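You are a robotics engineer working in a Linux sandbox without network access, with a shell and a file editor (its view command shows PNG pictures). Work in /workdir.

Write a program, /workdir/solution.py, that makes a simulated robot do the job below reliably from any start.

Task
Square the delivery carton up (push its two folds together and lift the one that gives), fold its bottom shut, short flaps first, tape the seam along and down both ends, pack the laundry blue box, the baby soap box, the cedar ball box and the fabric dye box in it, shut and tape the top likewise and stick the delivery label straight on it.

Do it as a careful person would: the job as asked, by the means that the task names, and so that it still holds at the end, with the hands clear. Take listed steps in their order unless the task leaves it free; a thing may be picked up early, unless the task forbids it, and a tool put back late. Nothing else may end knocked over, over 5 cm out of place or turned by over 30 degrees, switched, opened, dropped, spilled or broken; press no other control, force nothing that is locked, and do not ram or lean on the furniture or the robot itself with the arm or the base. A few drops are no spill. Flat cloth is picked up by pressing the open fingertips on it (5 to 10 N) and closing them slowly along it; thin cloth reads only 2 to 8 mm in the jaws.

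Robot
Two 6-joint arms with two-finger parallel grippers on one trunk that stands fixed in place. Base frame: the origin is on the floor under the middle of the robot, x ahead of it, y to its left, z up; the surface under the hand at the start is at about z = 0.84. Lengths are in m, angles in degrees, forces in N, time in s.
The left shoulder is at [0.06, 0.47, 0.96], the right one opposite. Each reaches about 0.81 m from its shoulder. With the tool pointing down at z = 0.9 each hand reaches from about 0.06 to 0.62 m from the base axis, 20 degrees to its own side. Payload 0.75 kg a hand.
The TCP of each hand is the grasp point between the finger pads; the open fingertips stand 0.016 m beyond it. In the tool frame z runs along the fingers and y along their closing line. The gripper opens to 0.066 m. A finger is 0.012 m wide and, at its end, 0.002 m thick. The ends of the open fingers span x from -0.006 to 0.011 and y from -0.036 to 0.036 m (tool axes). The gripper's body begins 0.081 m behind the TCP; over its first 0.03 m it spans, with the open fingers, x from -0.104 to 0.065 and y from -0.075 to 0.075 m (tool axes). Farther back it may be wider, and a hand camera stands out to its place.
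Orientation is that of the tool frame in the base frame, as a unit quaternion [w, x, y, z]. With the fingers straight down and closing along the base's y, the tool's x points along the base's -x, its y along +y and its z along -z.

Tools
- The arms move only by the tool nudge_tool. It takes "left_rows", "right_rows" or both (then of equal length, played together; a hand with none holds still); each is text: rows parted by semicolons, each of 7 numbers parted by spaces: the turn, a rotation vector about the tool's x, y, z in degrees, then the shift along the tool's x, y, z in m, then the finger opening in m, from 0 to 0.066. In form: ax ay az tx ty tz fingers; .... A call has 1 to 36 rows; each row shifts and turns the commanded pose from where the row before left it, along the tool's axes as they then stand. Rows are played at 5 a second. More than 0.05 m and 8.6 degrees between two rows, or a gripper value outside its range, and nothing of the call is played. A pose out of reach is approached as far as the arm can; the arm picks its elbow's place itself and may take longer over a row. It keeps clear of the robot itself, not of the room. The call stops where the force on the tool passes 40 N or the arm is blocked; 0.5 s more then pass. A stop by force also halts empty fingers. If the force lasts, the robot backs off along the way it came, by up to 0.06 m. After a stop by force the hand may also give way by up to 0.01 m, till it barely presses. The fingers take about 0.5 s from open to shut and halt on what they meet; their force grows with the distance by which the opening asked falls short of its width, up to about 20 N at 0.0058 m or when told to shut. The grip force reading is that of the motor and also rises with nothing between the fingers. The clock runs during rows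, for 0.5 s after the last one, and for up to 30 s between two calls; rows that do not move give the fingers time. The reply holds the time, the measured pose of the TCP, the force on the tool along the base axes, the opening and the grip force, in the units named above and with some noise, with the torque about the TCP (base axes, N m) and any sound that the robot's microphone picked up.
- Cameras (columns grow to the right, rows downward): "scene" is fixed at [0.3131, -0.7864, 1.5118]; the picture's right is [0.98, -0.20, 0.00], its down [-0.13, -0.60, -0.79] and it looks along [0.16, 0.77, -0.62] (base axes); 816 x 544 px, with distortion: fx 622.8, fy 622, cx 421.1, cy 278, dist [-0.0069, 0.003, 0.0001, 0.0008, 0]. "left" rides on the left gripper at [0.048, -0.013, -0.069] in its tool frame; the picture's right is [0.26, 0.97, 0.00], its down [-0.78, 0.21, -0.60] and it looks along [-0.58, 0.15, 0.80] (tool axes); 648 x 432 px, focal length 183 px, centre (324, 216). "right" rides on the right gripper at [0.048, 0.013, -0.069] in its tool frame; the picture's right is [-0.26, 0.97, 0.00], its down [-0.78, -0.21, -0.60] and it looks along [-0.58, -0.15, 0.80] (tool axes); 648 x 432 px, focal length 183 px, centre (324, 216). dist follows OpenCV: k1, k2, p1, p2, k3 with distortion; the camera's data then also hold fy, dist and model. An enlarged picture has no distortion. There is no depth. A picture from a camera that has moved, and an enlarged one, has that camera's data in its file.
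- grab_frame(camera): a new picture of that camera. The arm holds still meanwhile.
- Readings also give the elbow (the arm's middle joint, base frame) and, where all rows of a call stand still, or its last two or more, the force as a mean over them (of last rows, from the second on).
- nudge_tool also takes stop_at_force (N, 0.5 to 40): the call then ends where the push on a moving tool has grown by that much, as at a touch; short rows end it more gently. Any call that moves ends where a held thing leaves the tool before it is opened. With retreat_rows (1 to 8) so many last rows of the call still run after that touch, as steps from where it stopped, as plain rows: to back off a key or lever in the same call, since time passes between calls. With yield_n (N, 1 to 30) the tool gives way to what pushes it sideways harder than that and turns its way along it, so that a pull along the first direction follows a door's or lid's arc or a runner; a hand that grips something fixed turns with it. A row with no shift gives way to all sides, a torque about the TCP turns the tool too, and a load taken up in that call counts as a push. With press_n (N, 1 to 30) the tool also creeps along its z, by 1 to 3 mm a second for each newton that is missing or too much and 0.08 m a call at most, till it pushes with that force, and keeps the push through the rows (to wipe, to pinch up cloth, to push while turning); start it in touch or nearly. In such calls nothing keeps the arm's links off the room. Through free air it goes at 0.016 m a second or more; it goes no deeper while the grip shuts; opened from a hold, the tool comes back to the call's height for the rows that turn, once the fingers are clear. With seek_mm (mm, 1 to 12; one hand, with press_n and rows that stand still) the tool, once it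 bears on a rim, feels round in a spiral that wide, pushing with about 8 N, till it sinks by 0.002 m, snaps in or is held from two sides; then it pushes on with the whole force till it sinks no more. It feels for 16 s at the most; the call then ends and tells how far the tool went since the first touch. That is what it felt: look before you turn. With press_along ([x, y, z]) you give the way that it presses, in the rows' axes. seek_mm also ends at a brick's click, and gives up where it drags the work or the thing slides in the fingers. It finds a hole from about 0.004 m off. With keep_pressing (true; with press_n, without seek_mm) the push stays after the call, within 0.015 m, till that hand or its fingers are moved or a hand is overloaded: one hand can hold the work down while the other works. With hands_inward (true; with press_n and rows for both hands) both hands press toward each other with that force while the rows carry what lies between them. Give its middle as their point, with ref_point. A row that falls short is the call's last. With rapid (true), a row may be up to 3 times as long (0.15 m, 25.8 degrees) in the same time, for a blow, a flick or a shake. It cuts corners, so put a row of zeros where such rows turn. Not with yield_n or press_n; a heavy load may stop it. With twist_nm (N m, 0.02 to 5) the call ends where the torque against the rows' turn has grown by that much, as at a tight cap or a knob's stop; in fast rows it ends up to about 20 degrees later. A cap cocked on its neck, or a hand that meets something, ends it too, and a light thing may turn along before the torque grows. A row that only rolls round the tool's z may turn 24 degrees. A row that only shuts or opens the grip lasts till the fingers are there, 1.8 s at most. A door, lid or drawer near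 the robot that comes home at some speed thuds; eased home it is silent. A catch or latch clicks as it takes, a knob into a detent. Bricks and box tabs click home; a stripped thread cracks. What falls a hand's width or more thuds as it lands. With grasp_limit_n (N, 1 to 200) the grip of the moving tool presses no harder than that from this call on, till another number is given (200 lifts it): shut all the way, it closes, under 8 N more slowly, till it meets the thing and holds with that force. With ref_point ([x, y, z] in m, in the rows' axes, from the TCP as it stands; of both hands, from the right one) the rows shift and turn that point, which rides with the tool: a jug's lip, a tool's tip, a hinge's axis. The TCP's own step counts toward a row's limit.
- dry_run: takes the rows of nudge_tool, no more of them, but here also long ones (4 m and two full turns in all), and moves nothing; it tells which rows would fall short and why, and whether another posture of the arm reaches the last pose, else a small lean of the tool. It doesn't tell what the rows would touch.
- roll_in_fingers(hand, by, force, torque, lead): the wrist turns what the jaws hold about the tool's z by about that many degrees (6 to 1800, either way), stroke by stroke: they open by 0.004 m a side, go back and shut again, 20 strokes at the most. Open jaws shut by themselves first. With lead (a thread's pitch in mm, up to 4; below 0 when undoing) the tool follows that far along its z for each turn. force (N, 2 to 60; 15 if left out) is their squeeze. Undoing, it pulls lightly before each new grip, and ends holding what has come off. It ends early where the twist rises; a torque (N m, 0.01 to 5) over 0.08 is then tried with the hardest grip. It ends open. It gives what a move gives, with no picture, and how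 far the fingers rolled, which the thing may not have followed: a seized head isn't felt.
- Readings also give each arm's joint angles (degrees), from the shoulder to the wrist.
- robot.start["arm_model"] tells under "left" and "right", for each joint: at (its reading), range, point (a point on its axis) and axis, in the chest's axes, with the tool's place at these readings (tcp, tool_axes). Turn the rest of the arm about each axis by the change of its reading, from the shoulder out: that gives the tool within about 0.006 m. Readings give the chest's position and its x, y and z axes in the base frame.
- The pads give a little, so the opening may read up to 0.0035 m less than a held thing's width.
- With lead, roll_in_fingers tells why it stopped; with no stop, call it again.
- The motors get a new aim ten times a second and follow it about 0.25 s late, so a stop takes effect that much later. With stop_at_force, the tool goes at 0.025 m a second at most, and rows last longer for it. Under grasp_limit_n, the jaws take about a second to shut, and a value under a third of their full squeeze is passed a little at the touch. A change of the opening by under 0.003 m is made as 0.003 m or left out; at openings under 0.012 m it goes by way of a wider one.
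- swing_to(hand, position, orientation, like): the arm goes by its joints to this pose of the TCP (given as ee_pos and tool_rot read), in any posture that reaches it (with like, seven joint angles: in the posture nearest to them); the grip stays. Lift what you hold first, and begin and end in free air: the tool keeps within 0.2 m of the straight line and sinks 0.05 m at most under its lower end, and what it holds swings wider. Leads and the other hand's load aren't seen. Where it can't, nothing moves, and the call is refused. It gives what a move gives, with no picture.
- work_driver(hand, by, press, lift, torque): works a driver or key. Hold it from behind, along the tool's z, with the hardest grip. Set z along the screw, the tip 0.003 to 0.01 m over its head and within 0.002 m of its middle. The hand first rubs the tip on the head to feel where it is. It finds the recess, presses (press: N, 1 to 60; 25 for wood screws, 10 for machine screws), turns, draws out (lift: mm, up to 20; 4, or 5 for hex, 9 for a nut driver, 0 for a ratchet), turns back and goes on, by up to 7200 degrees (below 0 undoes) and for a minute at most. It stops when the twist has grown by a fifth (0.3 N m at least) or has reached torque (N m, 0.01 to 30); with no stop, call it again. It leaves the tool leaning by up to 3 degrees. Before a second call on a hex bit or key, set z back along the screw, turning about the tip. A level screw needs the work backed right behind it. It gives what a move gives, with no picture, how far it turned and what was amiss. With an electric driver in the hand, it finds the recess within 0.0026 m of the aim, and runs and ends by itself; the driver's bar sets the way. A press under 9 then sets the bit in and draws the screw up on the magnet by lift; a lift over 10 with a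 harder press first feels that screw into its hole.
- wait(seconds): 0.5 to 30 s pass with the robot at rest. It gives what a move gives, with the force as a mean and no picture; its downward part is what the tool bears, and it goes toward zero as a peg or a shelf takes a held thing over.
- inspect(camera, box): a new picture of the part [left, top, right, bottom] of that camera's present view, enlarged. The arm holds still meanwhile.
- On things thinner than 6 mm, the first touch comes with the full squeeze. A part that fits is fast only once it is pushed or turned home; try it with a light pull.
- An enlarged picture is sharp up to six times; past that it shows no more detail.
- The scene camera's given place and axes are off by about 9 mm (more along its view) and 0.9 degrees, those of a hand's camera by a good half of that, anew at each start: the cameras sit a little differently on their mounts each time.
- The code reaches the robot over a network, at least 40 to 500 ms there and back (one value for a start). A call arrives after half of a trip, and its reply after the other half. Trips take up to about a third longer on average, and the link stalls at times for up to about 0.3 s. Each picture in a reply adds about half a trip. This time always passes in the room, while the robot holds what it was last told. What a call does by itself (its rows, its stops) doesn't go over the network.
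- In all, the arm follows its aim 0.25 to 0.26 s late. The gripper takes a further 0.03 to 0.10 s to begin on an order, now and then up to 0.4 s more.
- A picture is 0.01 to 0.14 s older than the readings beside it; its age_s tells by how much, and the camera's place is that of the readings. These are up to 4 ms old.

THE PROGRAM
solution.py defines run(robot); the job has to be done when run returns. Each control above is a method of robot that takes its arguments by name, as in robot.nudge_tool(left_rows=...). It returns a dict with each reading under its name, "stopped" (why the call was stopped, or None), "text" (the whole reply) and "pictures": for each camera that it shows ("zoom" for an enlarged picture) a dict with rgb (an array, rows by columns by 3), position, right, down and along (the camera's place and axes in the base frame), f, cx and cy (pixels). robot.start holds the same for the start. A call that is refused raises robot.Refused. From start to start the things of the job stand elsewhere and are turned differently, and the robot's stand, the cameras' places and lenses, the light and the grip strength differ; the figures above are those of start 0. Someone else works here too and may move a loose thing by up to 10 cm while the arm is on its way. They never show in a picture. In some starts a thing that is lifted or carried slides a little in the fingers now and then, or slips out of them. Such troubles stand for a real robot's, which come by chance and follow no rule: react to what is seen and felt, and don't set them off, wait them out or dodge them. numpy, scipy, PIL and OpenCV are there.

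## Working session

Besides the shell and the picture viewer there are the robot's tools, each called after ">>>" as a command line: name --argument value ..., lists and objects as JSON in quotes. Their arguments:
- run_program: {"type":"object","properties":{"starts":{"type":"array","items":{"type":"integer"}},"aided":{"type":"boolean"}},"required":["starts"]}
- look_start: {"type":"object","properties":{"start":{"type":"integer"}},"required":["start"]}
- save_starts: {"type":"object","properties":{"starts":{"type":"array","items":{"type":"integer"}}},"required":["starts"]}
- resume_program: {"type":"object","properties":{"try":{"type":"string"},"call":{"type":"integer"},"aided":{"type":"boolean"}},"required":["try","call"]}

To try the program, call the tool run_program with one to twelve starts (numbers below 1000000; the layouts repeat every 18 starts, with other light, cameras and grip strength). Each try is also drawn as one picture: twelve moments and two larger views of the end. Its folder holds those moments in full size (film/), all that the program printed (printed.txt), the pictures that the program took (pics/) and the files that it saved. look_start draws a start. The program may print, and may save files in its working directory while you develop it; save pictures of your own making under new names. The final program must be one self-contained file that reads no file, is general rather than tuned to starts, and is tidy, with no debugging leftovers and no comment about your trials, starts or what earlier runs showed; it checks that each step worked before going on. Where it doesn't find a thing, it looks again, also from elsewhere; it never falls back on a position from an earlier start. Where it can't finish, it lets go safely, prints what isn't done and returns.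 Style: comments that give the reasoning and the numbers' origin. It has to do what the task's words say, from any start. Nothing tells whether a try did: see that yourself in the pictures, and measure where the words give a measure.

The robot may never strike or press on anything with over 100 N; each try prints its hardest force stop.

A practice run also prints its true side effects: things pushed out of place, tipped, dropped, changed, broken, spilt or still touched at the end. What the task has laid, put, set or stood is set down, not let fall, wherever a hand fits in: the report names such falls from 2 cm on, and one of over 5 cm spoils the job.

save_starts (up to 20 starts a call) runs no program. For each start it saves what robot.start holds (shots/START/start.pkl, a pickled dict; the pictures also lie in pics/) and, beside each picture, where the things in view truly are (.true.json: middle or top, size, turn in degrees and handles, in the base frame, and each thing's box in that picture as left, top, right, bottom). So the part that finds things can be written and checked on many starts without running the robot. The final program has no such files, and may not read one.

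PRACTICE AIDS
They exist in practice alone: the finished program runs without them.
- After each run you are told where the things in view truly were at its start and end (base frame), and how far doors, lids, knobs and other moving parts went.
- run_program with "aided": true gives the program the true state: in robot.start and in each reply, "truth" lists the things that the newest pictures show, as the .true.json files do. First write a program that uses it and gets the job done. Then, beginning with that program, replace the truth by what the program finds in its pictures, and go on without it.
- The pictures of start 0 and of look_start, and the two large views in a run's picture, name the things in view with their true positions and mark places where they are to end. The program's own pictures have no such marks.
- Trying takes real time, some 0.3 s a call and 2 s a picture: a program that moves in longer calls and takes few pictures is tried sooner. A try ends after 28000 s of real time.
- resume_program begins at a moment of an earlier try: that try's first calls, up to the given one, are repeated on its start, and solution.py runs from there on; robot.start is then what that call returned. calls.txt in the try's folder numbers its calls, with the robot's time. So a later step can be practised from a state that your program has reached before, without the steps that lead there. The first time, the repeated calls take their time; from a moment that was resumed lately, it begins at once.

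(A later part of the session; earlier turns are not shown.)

>>> run_program --starts '[9,12,22,18,19,20,21,23]' --aided true

```text
start 9: the program ran to its end; ended at 1592 s after 1077 calls; force stops 0; side effects: none; picture: runs/115_start9/film.png
truly, at the start (base frame, m): laundry blue box middle [0.434, 0.192, 0.869], turned -91.0 degrees; delivery carton inside top [0.4, -0.115, 0.918], turned -90.0 degrees; baby soap box middle [0.431, 0.082, 0.868], turned -91.0 degrees; cedar ball box middle [0.349, 0.195, 0.87], turned -91.0 degrees; fabric dye box middle [0.347, 0.085, 0.867], turned -91.0 degrees; delivery label middle [0.558, 0.134, 0.926], turned -91.0 degrees; delivery carton left bottom flap middle [0.36, -0.08, 0.848], turned to 0.0 degrees (shut 90.0, open 0.0); delivery carton front bottom flap middle [0.356, -0.115, 0.842], turned to 0.0 degrees (shut 90.0, open 0.0); delivery carton left wall middle [0.445, -0.08, 0.848], turned to 2.0 degrees (shut 90.0, open 0.0); delivery carton back bottom flap middle [0.356, -0.265, 0.851], turned to 0.0 degrees (shut 90.0, open 0.0); delivery carton right bottom flap middle [0.36, -0.3, 0.844], turned to -0.0 degrees (shut 90.0, open 0.0); goods board middle [0.478, 0.136, 0.845], turned -91.0 degrees; delivery carton back wall middle [0.445, -0.265, 0.851], turned to 178.0 degrees (shut 90.0, open 0.0); delivery carton left top flap middle [0.53, -0.08, 0.848], turned to 0.0 degrees (shut 90.0, open 0.0); delivery carton front top flap middle [0.534, -0.115, 0.842], turned to 0.0 degrees (shut 90.0, open 0.0); delivery carton right wall middle [0.445, -0.3, 0.844], turned to 2.0 degrees (shut 90.0, open 0.0)
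truly, at the end (base frame, m): delivery carton middle [0.278, -0.179, 0.892], turned 131.0 degrees; delivery label middle [0.312, -0.154, 0.945], turned -138.0 degrees; red tape gun middle [0.458, -0.481, 0.88], turned 2.0 degrees; tape gun board middle [0.461, -0.485, 0.845], turned -89.0 degrees; delivery carton left wall middle [0.407, -0.21, 0.892], turned to 87.5 degrees (shut 90.0, open 0.0); delivery carton left top flap middle [0.381, -0.182, 0.939], turned to 89.9 degrees (shut 90.0, open 0.0); delivery carton front top flap middle [0.307, -0.154, 0.943], turned to 90.2 degrees (shut 90.0, open 0.0)
truly, parts that move: delivery carton left bottom flap turns from 90 (shut) to 0 (open) degrees: 0 at the start, 0 to 163.9 on the way, 89.7 at the end; delivery carton front bottom flap turns from 90 (shut) to 0 (open) degrees: 0 at the start, -0.1 to 90.5 on the way, 90 at the end; delivery carton left wall turns from 90 (shut) to 0 (open) degrees: 2 at the start, 2 to 132.5 on the way, 87.5 at the end; delivery carton back bottom flap turns from 90 (shut) to 0 (open) degrees: 0 at the start, 0 to 90.5 on the way, 90 at the end; delivery carton right bottom flap turns from 90 (shut) to 0 (open) degrees: -0 at the start, -0 to 164.8 on the way, 89.7 at the end; delivery carton back wall turns from 90 (shut) to 0 (open) degrees: 178 at the start, 47.5 to 178 on the way, 92.5 at the end; delivery carton left top flap turns from 90 (shut) to 0 (open) degrees: 0 at the start, 0 to 109.5 on the way, 89.9 at the end; delivery carton front top flap turns from 90 (shut) to 0 (open) degrees: 0 at the start, -63.3 to 90.3 on the way, 90.2 at the end

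start 12: the program ran to its end; ended at 1238 s after 750 calls; force stops 0; side effects: none; picture: runs/115_start12/film.png
truly, at the start (base frame, m): delivery carton middle [0.445, -0.115, 0.842], turned -90.0 degrees; laundry blue box middle [0.435, 0.2, 0.869], turned -90.0 degrees; delivery carton inside top [0.4, -0.115, 0.918], turned -90.0 degrees; baby soap box middle [0.435, 0.09, 0.868], turned -90.0 degrees; cedar ball box middle [0.35, 0.2, 0.87], turned -90.0 degrees; fabric dye box middle [0.35, 0.09, 0.867], turned -90.0 degrees; delivery label middle [0.56, 0.145, 0.926], turned -90.0 degrees; goods board middle [0.48, 0.145, 0.845], turned -90.0 degrees; delivery carton left bottom flap middle [0.36, -0.08, 0.848], turned to 0.0 degrees (shut 90.0, open 0.0); delivery carton front bottom flap middle [0.356, -0.115, 0.842], turned to 0.0 degrees (shut 90.0, open 0.0); delivery carton back bottom flap middle [0.356, -0.265, 0.851], turned to 0.0 degrees (shut 90.0, open 0.0); label feeder middle [0.586, 0.145, 0.888], turned -90.0 degrees; delivery carton left wall middle [0.445, -0.08, 0.848], turned to 2.0 degrees (shut 90.0, open 0.0); delivery carton right bottom flap middle [0.36, -0.3, 0.844], turned to -0.0 degrees (shut 90.0, open 0.0); delivery carton back wall middle [0.445, -0.265, 0.851], turned to 178.0 degrees (shut 90.0, open 0.0); delivery carton right wall middle [0.445, -0.3, 0.844], turned to 2.0 degrees (shut 90.0, open 0.0)
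truly, at the end (base frame, m): delivery carton middle [0.281, -0.178, 0.892], turned 134.0 degrees; delivery label middle [0.314, -0.152, 0.945], turned -135.0 degrees; red tape gun middle [0.468, -0.474, 0.88], turned -3.0 degrees; tape gun board middle [0.469, -0.479, 0.845], turned -94.0 degrees; delivery carton left wall middle [0.412, -0.204, 0.892], turned to 88.1 degrees (shut 90.0, open 0.0); delivery carton left top flap middle [0.385, -0.177, 0.939], turned to 89.9 degrees (shut 90.0, open 0.0); delivery carton front top flap middle [0.308, -0.152, 0.943], turned to 90.2 degrees (shut 90.0, open 0.0)
truly, parts that move: delivery carton left bottom flap turns from 90 (shut) to 0 (open) degrees: 0 at the start, -0.7 to 153.5 on the way, 89.7 at the end; delivery carton front bottom flap turns from 90 (shut) to 0 (open) degrees: 0 at the start, -0.1 to 90.4 on the way, 90 at the end; delivery carton back bottom flap turns from 90 (shut) to 0 (open) degrees: 0 at the start, 0 to 90.4 on the way, 90 at the end; delivery carton left wall turns from 90 (shut) to 0 (open) degrees: 2 at the start, 2 to 132.5 on the way, 88.1 at the end; delivery carton right bottom flap turns from 90 (shut) to 0 (open) degrees: -0 at the start, -0 to 149 on the way, 89.7 at the end; delivery carton back wall turns from 90 (shut) to 0 (open) degrees: 178 at the start, 47.5 to 178 on the way, 91.9 at the end; delivery carton right wall turns from 90 (shut) to 0 (open) degrees: 2 at the start, 2 to 89.4 on the way, 88.1 at the end; delivery carton left top flap turns from 90 (shut) to 0 (open) degrees: 0 at the start, 0 to 107.9 on the way, 89.9 at the end

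start 22: the program crashed; ended at 1381 s after 885 calls; force stops 0; side effects: none; picture: runs/115_start22/film.png
truly, at the start (base frame, m): laundry blue box middle [0.535, 0.15, 0.869], turned -90.0 degrees; delivery carton inside top [0.5, -0.165, 0.918], turned -90.0 degrees; baby soap box middle [0.535, 0.04, 0.868], turned -90.0 degrees; cedar ball box middle [0.45, 0.15, 0.87], turned -90.0 degrees; fabric dye box middle [0.45, 0.04, 0.867], turned -90.0 degrees; delivery label middle [0.66, 0.095, 0.926], turned -90.0 degrees; delivery carton front bottom flap middle [0.456, -0.165, 0.842], turned to 0.0 degrees (shut 90.0, open 0.0); delivery carton left bottom flap middle [0.46, -0.13, 0.848], turned to 0.0 degrees (shut 90.0, open 0.0); delivery carton back bottom flap middle [0.456, -0.315, 0.851], turned to 0.0 degrees (shut 90.0, open 0.0); delivery carton right bottom flap middle [0.46, -0.35, 0.844], turned to -0.0 degrees (shut 90.0, open 0.0); delivery carton left wall middle [0.545, -0.13, 0.848], turned to 2.0 degrees (shut 90.0, open 0.0); delivery carton back wall middle [0.545, -0.315, 0.851], turned to 178.0 degrees (shut 90.0, open 0.0); delivery carton right wall middle [0.545, -0.35, 0.844], turned to 2.0 degrees (shut 90.0, open 0.0); goods board middle [0.58, 0.095, 0.845], turned -90.0 degrees; delivery carton left top flap middle [0.63, -0.13, 0.848], turned to 0.0 degrees (shut 90.0, open 0.0); delivery carton front top flap middle [0.634, -0.165, 0.842], turned to 0.0 degrees (shut 90.0, open 0.0)
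truly, at the end (base frame, m): delivery carton middle [0.378, -0.218, 0.892], turned 131.0 degrees; laundry blue box middle [0.434, -0.11, 0.865], turned -53.0 degrees; delivery carton inside top [0.437, -0.168, 0.848], turned 131.0 degrees; baby soap box middle [0.492, -0.177, 0.864], turned 133.0 degrees; cedar ball box middle [0.379, -0.158, 0.866], turned -47.0 degrees; fabric dye box middle [0.435, -0.224, 0.863], turned 129.0 degrees; delivery label middle [0.661, 0.095, 0.926], turned -90.0 degrees; delivery carton front top flap middle [0.362, -0.232, 0.975], turned to -34.3 degrees (shut 90.0, open 0.0); delivery carton right top flap middle [0.388, -0.109, 0.94], turned to 88.7 degrees (shut 90.0, open 0.0); delivery carton right wall middle [0.362, -0.081, 0.892], turned to 87.5 degrees (shut 90.0, open 0.0); delivery carton back top flap middle [0.468, -0.133, 0.967], turned to 52.0 degrees (shut 90.0, open 0.0); delivery carton left top flap middle [0.481, -0.223, 0.942], turned to 85.2 degrees (shut 90.0, open 0.0); delivery carton right bottom flap middle [0.388, -0.109, 0.845], turned to 89.7 degrees (shut 90.0, open 0.0); delivery carton back wall middle [0.491, -0.113, 0.892], turned to 92.5 degrees (shut 90.0, open 0.0); delivery carton front bottom flap middle [0.407, -0.193, 0.842], turned to 90.0 degrees (shut 90.0, open 0.0); delivery carton left wall middle [0.507, -0.251, 0.892], turned to 87.5 degrees (shut 90.0, open 0.0)
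truly, parts that move: delivery carton front bottom flap turns from 90 (shut) to 0 (open) degrees: 0 at the start, -0.1 to 90.3 on the way, 90 at the end; delivery carton left bottom flap turns from 90 (shut) to 0 (open) degrees: 0 at the start, -0.1 to 150.1 on the way, 89.7 at the end; delivery carton back bottom flap turns from 90 (shut) to 0 (open) degrees: 0 at the start, -2.1 to 90.4 on the way, 90 at the end; delivery carton right bottom flap turns from 90 (shut) to 0 (open) degrees: -0 at the start, -0 to 157.3 on the way, 89.7 at the end; delivery carton left wall turns from 90 (shut) to 0 (open) degrees: 2 at the start, 2 to 135 on the way, 87.5 at the end; delivery carton back wall turns from 90 (shut) to 0 (open) degrees: 178 at the start, 45 to 178 on the way, 92.5 at the end; delivery carton right wall turns from 90 (shut) to 0 (open) degrees: 2 at the start, 2 to 91.8 on the way, 87.5 at the end; delivery carton left top flap turns from 90 (shut) to 0 (open) degrees: 0 at the start, 0 to 110.8 on the way, 85.2 at the end

start 18: the program ran to its end; ended at 1311 s after 814 calls; force stops 0; side effects: none; picture: runs/115_start18/film.png
truly, at the start (base frame, m): laundry blue box middle [0.439, 0.193, 0.869], turned -89.0 degrees; delivery carton inside top [0.4, -0.115, 0.918], turned -90.0 degrees; baby soap box middle [0.442, 0.083, 0.868], turned -89.0 degrees; cedar ball box middle [0.354, 0.191, 0.87], turned -89.0 degrees; fabric dye box middle [0.357, 0.081, 0.867], turned -89.0 degrees; delivery label middle [0.566, 0.141, 0.926], turned -89.0 degrees; delivery carton front bottom flap middle [0.356, -0.115, 0.842], turned to 0.0 degrees (shut 90.0, open 0.0); delivery carton left bottom flap middle [0.36, -0.08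, 0.848], turned to 0.0 degrees (shut 90.0, open 0.0); delivery carton back bottom flap middle [0.356, -0.265, 0.851], turned to 0.0 degrees (shut 90.0, open 0.0); delivery carton right bottom flap middle [0.36, -0.3, 0.844], turned to -0.0 degrees (shut 90.0, open 0.0); delivery carton left wall middle [0.445, -0.08, 0.848], turned to 2.0 degrees (shut 90.0, open 0.0); delivery carton back wall middle [0.445, -0.265, 0.851], turned to 178.0 degrees (shut 90.0, open 0.0); delivery carton right wall middle [0.445, -0.3, 0.844], turned to 2.0 degrees (shut 90.0, open 0.0); delivery carton front top flap middle [0.534, -0.115, 0.842], turned to 0.0 degrees (shut 90.0, open 0.0); delivery carton left top flap middle [0.53, -0.08, 0.848], turned to 0.0 degrees (shut 90.0, open 0.0); delivery carton back top flap middle [0.534, -0.265, 0.851], turned to 0.0 degrees (shut 90.0, open 0.0)
truly, at the end (base frame, m): delivery carton middle [0.281, -0.174, 0.892], turned 134.0 degrees; delivery label middle [0.314, -0.143, 0.945], turned -133.0 degrees; red tape gun middle [0.461, -0.469, 0.88], turned 4.0 degrees; tape gun board middle [0.463, -0.473, 0.845], turned -86.0 degrees; delivery carton left top flap middle [0.384, -0.171, 0.939], turned to 89.8 degrees (shut 90.0, open 0.0); delivery carton left wall middle [0.412, -0.197, 0.892], turned to 87.4 degrees (shut 90.0, open 0.0); delivery carton front top flap middle [0.308, -0.147, 0.943], turned to 90.1 degrees (shut 90.0, open 0.0)
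truly, parts that move: delivery carton front bottom flap turns from 90 (shut) to 0 (open) degrees: 0 at the start, -0.1 to 90.4 on the way, 90 at the end; delivery carton left bottom flap turns from 90 (shut) to 0 (open) degrees: 0 at the start, -0.6 to 156 on the way, 89.7 at the end; delivery carton back bottom flap turns from 90 (shut) to 0 (open) degrees: 0 at the start, 0 to 90.4 on the way, 90 at the end; delivery carton right bottom flap turns from 90 (shut) to 0 (open) degrees: -0 at the start, -0 to 151.6 on the way, 89.7 at the end; delivery carton left wall turns from 90 (shut) to 0 (open) degrees: 2 at the start, 2 to 133.1 on the way, 87.4 at the end; delivery carton back wall turns from 90 (shut) to 0 (open) degrees: 178 at the start, 46.9 to 178 on the way, 92.6 at the end; delivery carton right wall turns from 90 (shut) to 0 (open) degrees: 2 at the start, 2 to 133.1 on the way, 87.4 at the end; delivery carton front top flap turns from 90 (shut) to 0 (open) degrees: 0 at the start, -63.3 to 90.3 on the way, 90.1 at the end

start 19: the program crashed; ended at 1371 s after 927 calls; force stops 0; side effects: none; picture: runs/115_start19/film.png
truly, at the start (base frame, m): laundry blue box middle [0.427, 0.199, 0.869], turned -90.0 degrees; delivery carton inside top [0.4, -0.115, 0.918], turned -90.0 degrees; baby soap box middle [0.426, 0.089, 0.868], turned -90.0 degrees; cedar ball box middle [0.342, 0.2, 0.87], turned -90.0 degrees; fabric dye box middle [0.341, 0.09, 0.867], turned -90.0 degrees; delivery label middle [0.552, 0.143, 0.926], turned -90.0 degrees; delivery carton front bottom flap middle [0.356, -0.115, 0.842], turned to 0.0 degrees (shut 90.0, open 0.0); delivery carton left bottom flap middle [0.36, -0.08, 0.848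], turned to 0.0 degrees (shut 90.0, open 0.0); delivery carton back bottom flap middle [0.356, -0.265, 0.851], turned to 0.0 degrees (shut 90.0, open 0.0); goods board middle [0.472, 0.144, 0.845], turned -90.0 degrees; delivery carton left wall middle [0.445, -0.08, 0.848], turned to 2.0 degrees (shut 90.0, open 0.0); delivery carton right bottom flap middle [0.36, -0.3, 0.844], turned to -0.0 degrees (shut 90.0, open 0.0); delivery carton back wall middle [0.445, -0.265, 0.851], turned to 178.0 degrees (shut 90.0, open 0.0); delivery carton right wall middle [0.445, -0.3, 0.844], turned to 2.0 degrees (shut 90.0, open 0.0); label feeder middle [0.578, 0.143, 0.888], turned -90.0 degrees; delivery carton left top flap middle [0.53, -0.08, 0.848], turned to 0.0 degrees (shut 90.0, open 0.0)
truly, at the end (base frame, m): delivery carton middle [0.427, -0.27, 0.892], turned 148.0 degrees; delivery label middle [0.552, 0.143, 0.926], turned -90.0 degrees; delivery carton right top flap middle [0.402, -0.163, 0.939], turned to 90.0 degrees (shut 90.0, open 0.0); delivery carton front top flap middle [0.446, -0.237, 0.943], turned to 90.2 degrees (shut 90.0, open 0.0); delivery carton right wall middle [0.369, -0.144, 0.892], turned to 87.5 degrees (shut 90.0, open 0.0); delivery carton back top flap middle [0.481, -0.168, 0.943], turned to 90.3 degrees (shut 90.0, open 0.0); delivery carton back wall middle [0.501, -0.135, 0.892], turned to 92.5 degrees (shut 90.0, open 0.0); delivery carton left top flap middle [0.526, -0.242, 0.939], turned to 90.0 degrees (shut 90.0, open 0.0); goods board middle [0.472, 0.144, 0.845], turned -90.0 degrees; delivery carton front bottom flap middle [0.446, -0.237, 0.842], turned to 90.0 degrees (shut 90.0, open 0.0); delivery carton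 left wall middle [0.559, -0.261, 0.892], turned to 87.5 degrees (shut 90.0, open 0.0); label feeder middle [0.578, 0.143, 0.888], turned -90.0 degrees; tape gun board middle [0.463, -0.47, 0.845], turned -95.0 degrees; red tape gun middle [0.314, -0.627, 0.869], turned 0.0 degrees
truly, parts that move: delivery carton front bottom flap turns from 90 (shut) to 0 (open) degrees: 0 at the start, -0.1 to 90.4 on the way, 90 at the end; delivery carton left bottom flap turns from 90 (shut) to 0 (open) degrees: 0 at the start, 0 to 153.6 on the way, 89.7 at the end; delivery carton back bottom flap turns from 90 (shut) to 0 (open) degrees: 0 at the start, -0.6 to 90.3 on the way, 90 at the end; delivery carton left wall turns from 90 (shut) to 0 (open) degrees: 2 at the start, 2 to 132.9 on the way, 87.5 at the end; delivery carton right bottom flap turns from 90 (shut) to 0 (open) degrees: -0 at the start, -0 to 152.1 on the way, 89.7 at the end; delivery carton back wall turns from 90 (shut) to 0 (open) degrees: 178 at the start, 47.1 to 178 on the way, 92.5 at the end; delivery carton right wall turns from 90 (shut) to 0 (open) degrees: 2 at the start, 2 to 132.9 on the way, 87.5 at the end; delivery carton left top flap turns from 90 (shut) to 0 (open) degrees: 0 at the start, 0 to 110.1 on the way, 90 at the end

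start 20: the program ran to its end; ended at 1368 s after 970 calls; force stops 0; side effects: none; picture: runs/115_start20/film.png
truly, at the start (base frame, m): laundry blue box middle [0.489, 0.25, 0.869], turned -90.0 degrees; delivery carton inside top [0.45, -0.065, 0.918], turned -90.0 degrees; baby soap box middle [0.489, 0.14, 0.868], turned -90.0 degrees; cedar ball box middle [0.404, 0.25, 0.87], turned -90.0 degrees; fabric dye box middle [0.404, 0.14, 0.867], turned -90.0 degrees; delivery label middle [0.614, 0.195, 0.926], turned -90.0 degrees; delivery carton front bottom flap middle [0.406, -0.065, 0.842], turned to 0.0 degrees (shut 90.0, open 0.0); delivery carton left bottom flap middle [0.41, -0.03, 0.848], turned to 0.0 degrees (shut 90.0, open 0.0); delivery carton back bottom flap middle [0.406, -0.215, 0.851], turned to 0.0 degrees (shut 90.0, open 0.0); delivery carton right bottom flap middle [0.41, -0.25, 0.844], turned to -0.0 degrees (shut 90.0, open 0.0); delivery carton left wall middle [0.495, -0.03, 0.848], turned to 2.0 degrees (shut 90.0, open 0.0); delivery carton back wall middle [0.495, -0.215, 0.851], turned to 178.0 degrees (shut 90.0, open 0.0); delivery carton right wall middle [0.495, -0.25, 0.844], turned to 2.0 degrees (shut 90.0, open 0.0); goods board middle [0.534, 0.195, 0.845], turned -90.0 degrees; delivery carton left top flap middle [0.58, -0.03, 0.848], turned to 0.0 degrees (shut 90.0, open 0.0); delivery carton front top flap middle [0.584, -0.065, 0.842], turned to 0.0 degrees (shut 90.0, open 0.0)
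truly, at the end (base frame, m): delivery carton middle [0.325, -0.179, 0.892], turned 131.0 degrees; delivery label middle [0.356, -0.152, 0.945], turned -137.0 degrees; red tape gun middle [0.519, -0.415, 0.88], turned -1.0 degrees; tape gun board middle [0.524, -0.418, 0.845], turned -92.0 degrees; delivery carton left top flap middle [0.428, -0.184, 0.939], turned to 89.8 degrees (shut 90.0, open 0.0); delivery carton left wall middle [0.454, -0.212, 0.892], turned to 87.4 degrees (shut 90.0, open 0.0); delivery carton front top flap middle [0.354, -0.154, 0.943], turned to 90.1 degrees (shut 90.0, open 0.0)
truly, parts that move: delivery carton front bottom flap turns from 90 (shut) to 0 (open) degrees: 0 at the start, -0.1 to 90.4 on the way, 90 at the end; delivery carton left bottom flap turns from 90 (shut) to 0 (open) degrees: 0 at the start, -0.1 to 151.5 on the way, 89.7 at the end; delivery carton back bottom flap turns from 90 (shut) to 0 (open) degrees: 0 at the start, 0 to 90.4 on the way, 90 at the end; delivery carton right bottom flap turns from 90 (shut) to 0 (open) degrees: -0 at the start, -0 to 153.5 on the way, 89.7 at the end; delivery carton left wall turns from 90 (shut) to 0 (open) degrees: 2 at the start, 2 to 133.2 on the way, 87.4 at the end; delivery carton back wall turns from 90 (shut) to 0 (open) degrees: 178 at the start, 46.8 to 178 on the way, 92.6 at the end; delivery carton right wall turns from 90 (shut) to 0 (open) degrees: 2 at the start, 2 to 133.2 on the way, 87.4 at the end; delivery carton left top flap turns from 90 (shut) to 0 (open) degrees: 0 at the start, 0 to 111 on the way, 89.8 at the end

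start 21: the program ran to its end; ended at 1342 s after 829 calls; force stops 2, the hardest at 40 N; side effects: none; picture: runs/115_start21/film.png
truly, at the start (base frame, m): delivery carton middle [0.445, -0.015, 0.842], turned -90.0 degrees; laundry blue box middle [0.438, 0.287, 0.869], turned -90.0 degrees; delivery carton inside top [0.4, -0.015, 0.918], turned -90.0 degrees; baby soap box middle [0.439, 0.177, 0.868], turned -90.0 degrees; cedar ball box middle [0.353, 0.287, 0.87], turned -90.0 degrees; fabric dye box middle [0.354, 0.177, 0.867], turned -90.0 degrees; delivery label middle [0.564, 0.233, 0.926], turned -90.0 degrees; delivery carton front bottom flap middle [0.356, -0.015, 0.842], turned to 0.0 degrees (shut 90.0, open 0.0); delivery carton left bottom flap middle [0.36, 0.02, 0.848], turned to 0.0 degrees (shut 90.0, open 0.0); goods board middle [0.484, 0.232, 0.845], turned -90.0 degrees; delivery carton back bottom flap middle [0.356, -0.165, 0.851], turned to 0.0 degrees (shut 90.0, open 0.0); delivery carton left wall middle [0.445, 0.02, 0.848], turned to 2.0 degrees (shut 90.0, open 0.0); delivery carton right bottom flap middle [0.36, -0.2, 0.844], turned to -0.0 degrees (shut 90.0, open 0.0); delivery carton back wall middle [0.445, -0.165, 0.851], turned to 178.0 degrees (shut 90.0, open 0.0); label feeder middle [0.59, 0.233, 0.888], turned -90.0 degrees; delivery carton right wall middle [0.445, -0.2, 0.844], turned to 2.0 degrees (shut 90.0, open 0.0)
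truly, at the end (base frame, m): delivery carton middle [0.281, -0.152, 0.892], turned 135.0 degrees; delivery label middle [0.313, -0.125, 0.945], turned -135.0 degrees; red tape gun middle [0.471, -0.384, 0.88], turned 1.0 degrees; tape gun board middle [0.477, -0.388, 0.845], turned -89.0 degrees; goods board middle [0.484, 0.233, 0.845], turned -90.0 degrees; delivery carton left wall middle [0.412, -0.175, 0.892], turned to 87.6 degrees (shut 90.0, open 0.0); delivery carton left top flap middle [0.384, -0.149, 0.939], turned to 89.9 degrees (shut 90.0, open 0.0); label feeder middle [0.59, 0.233, 0.888], turned -90.0 degrees
truly, parts that move: delivery carton front bottom flap turns from 90 (shut) to 0 (open) degrees: 0 at the start, -0.3 to 90.4 on the way, 90 at the end; delivery carton left bottom flap turns from 90 (shut) to 0 (open) degrees: 0 at the start, -1.1 to 154.1 on the way, 89.7 at the end; delivery carton back bottom flap turns from 90 (shut) to 0 (open) degrees: 0 at the start, 0 to 90.4 on the way, 90 at the end; delivery carton left wall turns from 90 (shut) to 0 (open) degrees: 2 at the start, 2 to 133.7 on the way, 87.6 at the end; delivery carton right bottom flap turns from 90 (shut) to 0 (open) degrees: -0 at the start, -0 to 151.5 on the way, 89.7 at the end; delivery carton back wall turns from 90 (shut) to 0 (open) degrees: 178 at the start, 46.3 to 178 on the way, 92.4 at the end; delivery carton right wall turns from 90 (shut) to 0 (open) degrees: 2 at the start, 2 to 89.9 on the way, 87.6 at the end; delivery carton left top flap turns from 90 (shut) to 0 (open) degrees: 0 at the start, 0 to 111.9 on the way, 89.9 at the end

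start 23: the program ran to its end; ended at 1346 s after 852 calls; force stops 0; side effects: none; picture: runs/115_start23/film.png
truly, at the start (base frame, m): delivery carton middle [0.445, -0.065, 0.842], turned -90.0 degrees; laundry blue box middle [0.435, 0.25, 0.869], turned -90.0 degrees; delivery carton inside top [0.4, -0.065, 0.918], turned -90.0 degrees; baby soap box middle [0.435, 0.14, 0.868], turned -90.0 degrees; cedar ball box middle [0.35, 0.25, 0.87], turned -90.0 degrees; fabric dye box middle [0.35, 0.14, 0.867], turned -90.0 degrees; delivery label middle [0.56, 0.195, 0.926], turned -90.0 degrees; delivery carton front bottom flap middle [0.356, -0.065, 0.842], turned to 0.0 degrees (shut 90.0, open 0.0); delivery carton left bottom flap middle [0.36, -0.03, 0.848], turned to 0.0 degrees (shut 90.0, open 0.0); delivery carton back bottom flap middle [0.356, -0.215, 0.851], turned to 0.0 degrees (shut 90.0, open 0.0); goods board middle [0.48, 0.195, 0.845], turned -90.0 degrees; delivery carton right bottom flap middle [0.36, -0.25, 0.844], turned to -0.0 degrees (shut 90.0, open 0.0); delivery carton left wall middle [0.445, -0.03, 0.848], turned to 2.0 degrees (shut 90.0, open 0.0); delivery carton back wall middle [0.445, -0.215, 0.851], turned to 178.0 degrees (shut 90.0, open 0.0); delivery carton right wall middle [0.445, -0.25, 0.844], turned to 2.0 degrees (shut 90.0, open 0.0); label feeder middle [0.586, 0.195, 0.888], turned -90.0 degrees
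truly, at the end (base frame, m): delivery carton middle [0.28, -0.175, 0.892], turned 134.0 degrees; delivery label middle [0.313, -0.145, 0.945], turned -135.0 degrees; red tape gun middle [0.474, -0.428, 0.88], turned -3.0 degrees; tape gun board middle [0.478, -0.432, 0.845], turned -93.0 degrees; delivery carton left wall middle [0.412, -0.2, 0.892], turned to 88.1 degrees (shut 90.0, open 0.0); delivery carton left top flap middle [0.384, -0.173, 0.939], turned to 89.9 degrees (shut 90.0, open 0.0); delivery carton front top flap middle [0.308, -0.148, 0.943], turned to 90.2 degrees (shut 90.0, open 0.0); goods board middle [0.48, 0.195, 0.845], turned -90.0 degrees
truly, parts that move: delivery carton front bottom flap turns from 90 (shut) to 0 (open) degrees: 0 at the start, -0.1 to 90.4 on the way, 90 at the end; delivery carton left bottom flap turns from 90 (shut) to 0 (open) degrees: 0 at the start, 0 to 151.9 on the way, 89.7 at the end; delivery carton back bottom flap turns from 90 (shut) to 0 (open) degrees: 0 at the start, 0 to 90.4 on the way, 90 at the end; delivery carton right bottom flap turns from 90 (shut) to 0 (open) degrees: -0 at the start, -0 to 152.8 on the way, 89.7 at the end; delivery carton left wall turns from 90 (shut) to 0 (open) degrees: 2 at the start, 2 to 132.7 on the way, 88.1 at the end; delivery carton back wall turns from 90 (shut) to 0 (open) degrees: 178 at the start, 47.3 to 178 on the way, 91.9 at the end; delivery carton right wall turns from 90 (shut) to 0 (open) degrees: 2 at the start, 2 to 132.7 on the way, 88.1 at the end; delivery carton left top flap turns from 90 (shut) to 0 (open) degrees: 0 at the start, 0 to 110.7 on the way, 89.9 at the end
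```

```bash
cd /workdir; for r in 9 12 22 18 19 20 21 23; do echo "--- $r"; grep -E -A1 "^!|TROUBLE" runs/115_start$r/log.txt | grep -E "^!|TROUBLE| at call" | grep -v "square the carton up: not yet" | cut -c1-170 | sed 's/ < attempt.*//' | head -24; done
```

```text
--- 9
! crease the short bottom flaps: not yet
! crease the short bottom flaps: not yet
! tape the bottom: the roller is caught
 at call 280 roll:188 < press_tape:208 < tape_first_wall:246 < tape:217 < <lambda>:45
! tape the bottom: not yet
! tape the bottom: the roller is caught
 at call 393 roll:188 < press_tape:208 < tape_first_wall:246 < tape:217 < <lambda>:45
! tape the bottom: not yet
! tape the bottom: the roller is caught
 at call 483 roll:188 < press_tape:208 < tape_first_wall:246 < tape:217 < <lambda>:45
! tape the bottom: not yet
! spread the long top flaps: not yet
--- 12
--- 22
! crease the short bottom flaps: not yet
! fold the long top flaps: the right hand cannot reach [0.41 -0.198 0.972]
 at call 706 rows:252 < play:312 < move:289 < fold_long_flaps_over_goods:155
! fold the long top flaps: not yet
! fold the long top flaps: the right hand cannot reach [0.41 -0.197 0.967]
 at call 740 rows:252 < play:312 < move:289 < fold_long_flaps_over_goods:155
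! fold the long top flaps: not yet
! fold the long top flaps: the right hand cannot reach [0.406 -0.198 0.982]
 at call 776 rows:252 < play:312 < move:289 < fold_long_flaps_over_goods:155
! fold the long top flaps: not yet
! fold the long top flaps: the right hand cannot reach [0.403 -0.199 0.987]
 at call 810 rows:252 < play:312 < move:289 < fold_long_flaps_over_goods:155
! fold the long top flaps: not yet
! fold the long top flaps: the right hand cannot reach [0.404 -0.199 0.987]
 at call 840 rows:252 < play:312 < move:289 < fold_long_flaps_over_goods:155
! fold the long top flaps: not yet
! fold the long top flaps: the right hand cannot reach [0.398 -0.203 0.998]
 at call 876 rows:252 < play:312 < move:289 < fold_long_flaps_over_goods:155
! fold the long top flaps: not yet
TROUBLE six tries to fold the long top flaps failed call 886
 at call 886 achieve:73 < go:81
 except Trouble as e: print('TROUBLE',e,'call',robot._n); j.troubled(); _print('TROUBLE',name,e); return j
--- 18
! tape the bottom: not yet
! spread the long top flaps: not yet
--- 19
! tape the bottom: the roller is caught
 at call 218 roll:188 < press_tape:208 < tape_first_wall:246 < tape:217 < <lambda>:45
! tape the bottom: not yet
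! tape the bottom: the roller is caught
 at call 277 roll:188 < press_tape:208 < tape_first_wall:246 < tape:217 < <lambda>:45
! tape the bottom: not yet
! tape the bottom: the roller is caught
 at call 342 roll:188 < press_tape:208 < tape_first_wall:246 < tape:217 < <lambda>:45
! tape the bottom: not yet
! tape the top: the carton is no longer under the left hand
 at call 848 track_carton:265 < tape_lid:269 < tape:219 < <lambda>:51
! tape the top: not yet
! slide the carton back: the right hand cannot reach the end of the carton
 at call 877 shift_carton:32 < <lambda>:68
! tape the top: the right hand has no free way to [0.8 -0.357 1.072]
 at call 906 travel:77 < travel:27 < tape_first_wall:239 < tape:217 < <lambda>:51
! tape the top: not yet
! slide the carton back: the right hand cannot reach the end of the carton
 at call 928 shift_carton:32 < <lambda>:68
--- 20
! tape the bottom: the roller is caught
 at call 225 roll:188 < press_tape:208 < tape_first_wall:246 < tape:217 < <lambda>:45
! tape the bottom: not yet
! tape the bottom: the roller is caught
 at call 288 roll:188 < press_tape:208 < tape_first_wall:246 < tape:217 < <lambda>:45
! tape the bottom: not yet
! fold the long top flaps: the right hand cannot reach [0.361 -0.164 0.957]
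 at call 716 rows:252 < play:312 < move:289 < fold_long_flaps_over_goods:155
! fold the long top flaps: not yet
! fold the long top flaps: the right hand cannot reach [0.359 -0.163 0.957]
 at call 749 rows:252 < play:312 < move:289 < fold_long_flaps_over_goods:155
! fold the long top flaps: not yet
--- 21
! tape the bottom: a move was stopped: stopped in row 3 (right hand): the force on the tool passed its limit at 40 N (the readings are from after the stop); the commanded
 at call 260 move:296 < roll:183 < tape_last_wall:281 < tape:220 < <lambda>:45
! get clear: a move was stopped: stopped in row 5 (right hand): the force on the tool passed its limit at 40 N (the readings are from after the stop); the commanded pose 
 at call 261 move:296 < draw_back:116 < recover:96
! tape the bottom: not yet
--- 23
! fold the long bottom flaps: a short flap jams the long ones
 at call 156 fold_long_flaps:98
! fold the long bottom flaps: not yet
! pack the fabric dye box: what the left hand held has slipped out
 at call 570 check_loads:246 < play:337 < move:289 < pick_box:80 < pack:173 < <lambda>:38
! pack the fabric dye box: not yet
```

```bash
cd /workdir/dev; python3 tr.py 115_start19 203 219 | cut -c1-32,45-;  python3 tr.py 115_start20 212 226 | cut -c1-32,45-
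```

```text
203 dC 0 0 0 / 0.1 0.0 -0.4 sh93 | L 70 1 5 | ro -183 56 59 ax 0 1 defl 13 56 -74
204 dC 0 0 0 / 0.1 0.0 -0.4 sh93 | L 70 1 5 | ro -179 1 5 ax 0 1 defl -1 -59 -66
205 dC 0 0 0 / 0.1 0.0 -0.4 sh93 | L 70 1 5 | ro -180 0 5 ax 0 1 defl -1 2 -6
206 dC 0 0 0 / 0.1 0.0 -0.4 sh93 | L 70 1 5 | ro -179 0 7 ax 0 1 defl -1 2 -6
207 dC 3 1 1 / -0.2 -0.3 0.3 sh91 | L 70 1 5 | ro -143 3 -58 ax 0 1 defl -2 1 -7
208 dC 3 1 1 / -0.2 -0.3 0.3 sh91 | L 70 1 5 | ro -141 2 -54 ax 0 1 defl -1 1 -8
209 dC 6 1 3 / -0.5 1.0 0.2 sh93 | L 66 0 5 | ro -126 0 -42 ax 1 1 defl -8 1 -11
210 dC 7 2 4 / -0.5 1.4 0.3 sh93 | L 64 0 5 | ro -127 0 -47 ax 2 1 defl -9 1 -7 rip
211 dC 8 2 4 / -0.7 1.8 0.4 sh93 | L 63 -1 5 | ro -126 -1 -55 ax 2 1 defl -10 0 -9
212 dC 9 2 5 / -0.7 2.1 0.4 sh93 | L 62 -1 4 | ro -127 1 -39 ax 1 1 defl -10 3 -13
213 dC 10 2 6 / -0.9 2.6 0.3 sh91 | L 60 -1 4 | ro -127 -2 -39 ax 1 1 defl -10 2 -14 rip
214 dC 11 2 6 / -0.9 3.0 0.3 sh91 | L 59 -1 4 | ro -127 -3 -22 ax 1 1 defl -9 1 -15
215 dC 11 3 6 / -0.8 3.0 0.3 sh91 | L 59 -1 4 | ro -127 -3 -23 ax 2 1 defl -10 1 -16
216 dC 11 3 6 / -0.8 3.0 0.3 sh91 | L 59 -1 4 | ro -127 -3 -23 ax 2 1 defl -10 1 -16
217 dC 11 3 6 / -0.8 3.0 0.3 sh91 | L 59 -1 4 | ro -127 -3 -23 ax 2 1 defl -10 1 -16
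218 dC 4 2 2 / -1.1 -0.5 0.5 sh91 | L 59 -1 4 | ro -126 -1 -11 ax 3 2 defl -20 1 -27
219 dC 4 2 2 / -1.0 -0.5 0.5 sh91 | L 59 -1 4 | ro -134 45 113 ax 3 3 defl -3 -3 -9 snap
212 dC 0 0 0 / -0.0 0.1 -0.3 sh93 | L 68 2 6 | ro -179 -8 4 ax 1 -1 defl -2 0 -7
213 dC 0 0 0 / -0.0 0.1 -0.3 sh93 | L 68 2 6 | ro -179 -8 4 ax 1 -1 defl -2 0 -7
214 dC 0 -1 1 / 1.5 -0.1 -0.5 sh93 | L 69 2 6 | ro -138 -5 -58 ax 0 -1 defl -1 1 -8
215 dC 0 -1 1 / 1.5 -0.1 -0.5 sh93 | L 69 2 6 | ro -136 -7 -54 ax 1 -1 defl 0 0 -8
216 dC 6 0 5 / 0.7 2.4 -0.4 sh92 | L 60 -1 6 | ro -128 -7 -50 ax 2 0 defl -8 1 -12
217 dC 7 0 5 / 0.5 2.8 -0.4 sh92 | L 59 -1 6 | ro -128 -10 -54 ax 2 1 defl -9 -1 -9 rip
218 dC 7 0 5 / 0.5 3.0 -0.4 sh92 | L 59 -1 6 | ro -127 -10 -57 ax 2 0 defl -10 -3 -8
219 dC 7 0 5 / 0.5 3.0 -0.4 sh92 | L 59 -1 6 | ro -127 -10 -60 ax 3 0 defl -11 -3 -9
220 dC 7 0 5 / 0.4 3.1 -0.5 sh92 | L 59 -1 6 | ro -127 -7 -43 ax 2 0 defl -10 -1 -14
221 dC 7 0 5 / 0.4 3.1 -0.5 sh92 | L 58 -1 6 | ro -127 -6 -40 ax 2 0 defl -11 0 -15 rip
222 dC 8 0 5 / 0.4 3.1 -0.3 sh92 | L 58 -1 6 | ro -127 -8 -24 ax 2 0 defl -10 0 -16
223 dC 8 0 5 / 0.4 3.1 -0.3 sh92 | L 58 -1 6 | ro -127 -8 -24 ax 2 0 defl -10 0 -16
224 dC 8 0 5 / 0.5 3.1 -0.4 sh92 | L 58 -1 6 | ro -127 -6 -21 ax 2 0 defl -10 0 -16
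225 dC 1 -1 2 / 1.3 0.3 -0.5 sh93 | L 58 -1 6 | ro -127 -6 -11 ax 3 1 defl -20 0 -22 rip
226 dC 1 -1 2 / 1.3 0.3 -0.4 sh93 | L 58 -1 6 | ro -138 46 115 ax 3 2 defl -4 2 -8 snap
```

```bash
cd /workdir/dev; sed -n '/== tape2 call/,$p' ../runs/115_start19/log.txt | grep -v refused | sed -n 6,16p; python3 tr.py 115_start19 812 848 | cut -c1-36,49-
```

```text
[791] see carton 0.75 [344 -125 891] s 134 sh 87 [91 90 91 90] err [-0. -1.6 -1.1] 0.2 -0.4 [1 0 1 0]
[791] see gun held 0.47 roller err [-3 -5 -7] piv -1.6 true 0.8 [-69 20 -52]
[801] see carton 0.77 [344 -125 891] s 134 sh 87 [84 90 78 90] err [0.5 -1.5 -1.3] 0.2 -0.3 [-6 0 -12 0]
[804] see carton 0.46 [344 -125 891] s 133 sh 87 [79 90 90 90] err [0.5 -1.4 -0.9] -0.5 -0.3 [-11 0 0 0]
[814] see carton 0.51 [344 -125 891] s 133 sh 87 [89 90 90 90] err [0.2 -1.6 -1.1] -0.5 -0.4 [-2 0 0 0]
[826] see carton 0.80 [344 -123 892] s 134 sh 87 [90 90 91 90] err [0.3 -0.6 -0.6] -0.1 -0.5 [0 0 1 0]
[836] see carton 0.90 [344 -122 892] s 134 sh 87 [91 90 90 89] err [0.6 -0.2 -0.2] -0.1 -0.5 [1 0 0 -1]
[848] see carton 0.11 [353 -118 893] s 136 sh 87 [90 90 90 90] err [-116.9 90.3 0.4] -11.5 -0.4 [0 0 0 0]
! tape the top: the carton is no longer under the left hand
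 at call 848 track_carton:265 < tape_lid:269 < tape:219 < <lambda>:51 < attempt:79
[865] see gun held 0.56 roller err [-2 3 -4] piv 0.5 true 1.4 [-73 18 -51]
812 dC 1 -1 1 / 0.6 -0.4 -0.0 sh88 9 L 73 0 4 | ro -34 9 12 ax 1 1 defl -2 -1 7
813 dC 1 -1 1 / 0.6 -0.4 -0.0 sh88 9 L 73 0 4 | ro -34 9 12 ax 1 1 defl -2 -1 7
814 dC 1 -1 1 / 0.6 -0.4 -0.0 sh88 9 L 73 0 4 | ro -32 7 12 ax 1 0 defl -2 -1 7
815 dC 1 -1 1 / 0.6 -0.4 -0.0 sh88 9 L 73 0 4 | ro -71 5 12 ax 2 0 defl 0 -4 11 rip
816 dC 1 -1 1 / 0.6 -0.4 -0.0 sh88 9 L 73 0 4 | ro -78 6 13 ax 2 -1 defl -1 -2 11
817 dC 1 -1 1 / 0.6 -0.4 -0.0 sh88 9 L 73 0 4 | ro -59 9 12 ax 2 0 defl -1 -1 9
818 dC 1 -1 1 / 0.6 -0.4 -0.0 sh88 9 L 73 0 4 | ro -36 7 13 ax 1 0 defl -1 -1 9
819 dC 1 -1 1 / 0.6 -0.4 -0.0 sh88 9 L 73 0 4 | ro -33 7 13 ax 1 0 defl 0 -1 9 rip
820 dC 3 -1 1 / 0.6 -0.5 -0.1 sh88 9 L 87 -63 25 | ro -33 6 13 ax 1 0 defl 1 -2 10
821 dC 3 -1 1 / 0.6 -0.5 -0.1 sh88 9 L 89 -63 21 | ro -33 6 13 ax 1 0 defl 1 -2 10
822 dC 3 -1 1 / 0.6 -0.5 -0.1 sh88 9 L 89 -63 25 | ro -33 6 13 ax 1 0 defl 1 -3 10
823 dC 3 -1 1 / 0.6 -0.5 -0.1 sh88 9 L 88 -63 25 | ro -31 4 13 ax 1 -1 defl 1 -3 10
824 dC 3 -1 1 / 0.6 -0.5 -0.1 sh88 9 L 88 -62 8 | ro -32 6 13 ax 1 0 defl 1 -3 10
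825 dC 3 -1 1 / 0.6 -0.5 -0.1 sh88 9 L 88 -62 8 | ro -32 6 13 ax 1 0 defl 1 -3 10
826 dC 3 -1 1 / 0.6 -0.5 -0.1 sh88 9 L 88 -62 8 | ro -32 6 13 ax 1 0 defl 1 -3 10
827 dC 1 0 1 / -0.3 -0.3 0.1 sh88 90L 88 -62 8 | ro -32 4 12 ax 1 0 defl -2 -3 7
828 dC 1 0 1 / -0.3 -0.3 0.1 sh88 90L 88 -62 8 | ro -30 6 12 ax 1 0 defl -2 -2 7
829 dC 1 0 1 / -0.3 -0.3 0.1 sh88 90L 88 -62 8 | ro -4 6 12 ax 1 0 defl -5 -4 8 rip
830 dC 1 0 1 / -0.3 -0.3 0.1 sh88 90L 88 -62 8 | ro 23 5 13 ax 1 0 defl -7 -5 8 rip
831 dC 1 0 1 / -0.3 -0.3 0.1 sh88 90L 88 -62 8 | ro 50 7 12 ax 1 0 defl -8 -5 9 rip
832 dC 1 0 1 / -0.3 -0.3 0.1 sh88 90L 88 -62 8 | ro 74 6 13 ax 1 0 defl -10 -5 10 rip
833 dC 1 0 1 / -0.3 -0.3 -0.0 sh88 9 L 88 -62 8 | ro 109 12 11 ax 1 1 defl -4 -1 7
834 dC 1 0 1 / -0.3 -0.3 0.1 sh88 90L 88 -62 8 | ro 123 15 -7 ax 0 2 defl 12 3 -8
835 dC 1 0 1 / -0.3 -0.3 0.1 sh88 90L 88 -62 8 | ro 123 15 -8 ax 0 2 defl 12 3 -8
836 dC 1 0 1 / -0.3 -0.3 0.1 sh88 90L 88 -62 8 | ro 123 15 -8 ax 0 2 defl 12 3 -8
837 dC -149 -32 0 / -1.0 -0.1 14.2 s 90 | L 228 -90 -19 | ro 126 15 -3 ax 14 4 defl 8 2 -5
838 dC -149 -32 0 / -0.9 -0.1 14.2 s 90 | L 228 -90 -19 | ro 126 14 -4 ax 14 4 defl 5 1 -6
839 dC -149 -32 0 / -0.9 -0.1 14.2 s 90 | L 228 -90 -19 | ro 127 12 -4 ax 15 4 defl 3 0 -5
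840 dC -149 -32 0 / -0.9 -0.1 14.2 s 90 | L 228 -90 -20 | ro 127 13 -4 ax 15 4 defl 1 1 -5
841 dC -149 -32 0 / -0.9 -0.1 14.2 s 90 | L 229 -90 -21 | ro 159 8 -3 ax 15 4 defl 3 2 -4
842 dC -149 -32 0 / -0.9 -0.1 14.2 s 90 | L 229 -90 -21 | ro 186 -1 -4 ax 15 3 defl 4 2 -4 snap
843 dC -149 -32 0 / -0.9 -0.1 14.2 s 90 | L 229 -90 -21 | ro 183 0 -3 ax 15 4 defl 4 1 -4
844 dC -149 -32 0 / -0.9 -0.1 14.2 s 90 | L 229 -90 -21 | ro 207 -7 -6 ax 15 3 defl 3 2 -4
845 dC -149 -32 0 / -0.9 -0.1 14.2 s 90 | L 229 -90 -22 | ro 234 -13 -7 ax 15 4 defl 4 1 -5
846 dC -149 -32 0 / -0.9 -0.1 14.2 s 90 | L 229 -90 -22 | ro 259 -20 -9 ax 15 3 defl 3 2 -5
847 dC -149 -32 0 / -0.9 -0.1 14.2 s 90 | L 229 -90 -22 | ro 259 -20 -9 ax 15 3 defl 3 2 -5
848 dC -149 -32 0 / -0.9 -0.2 14.2 s 90 | L 229 -90 -22 | ro 259 -20 -9 ax 15 3 defl 3 2 -5
```

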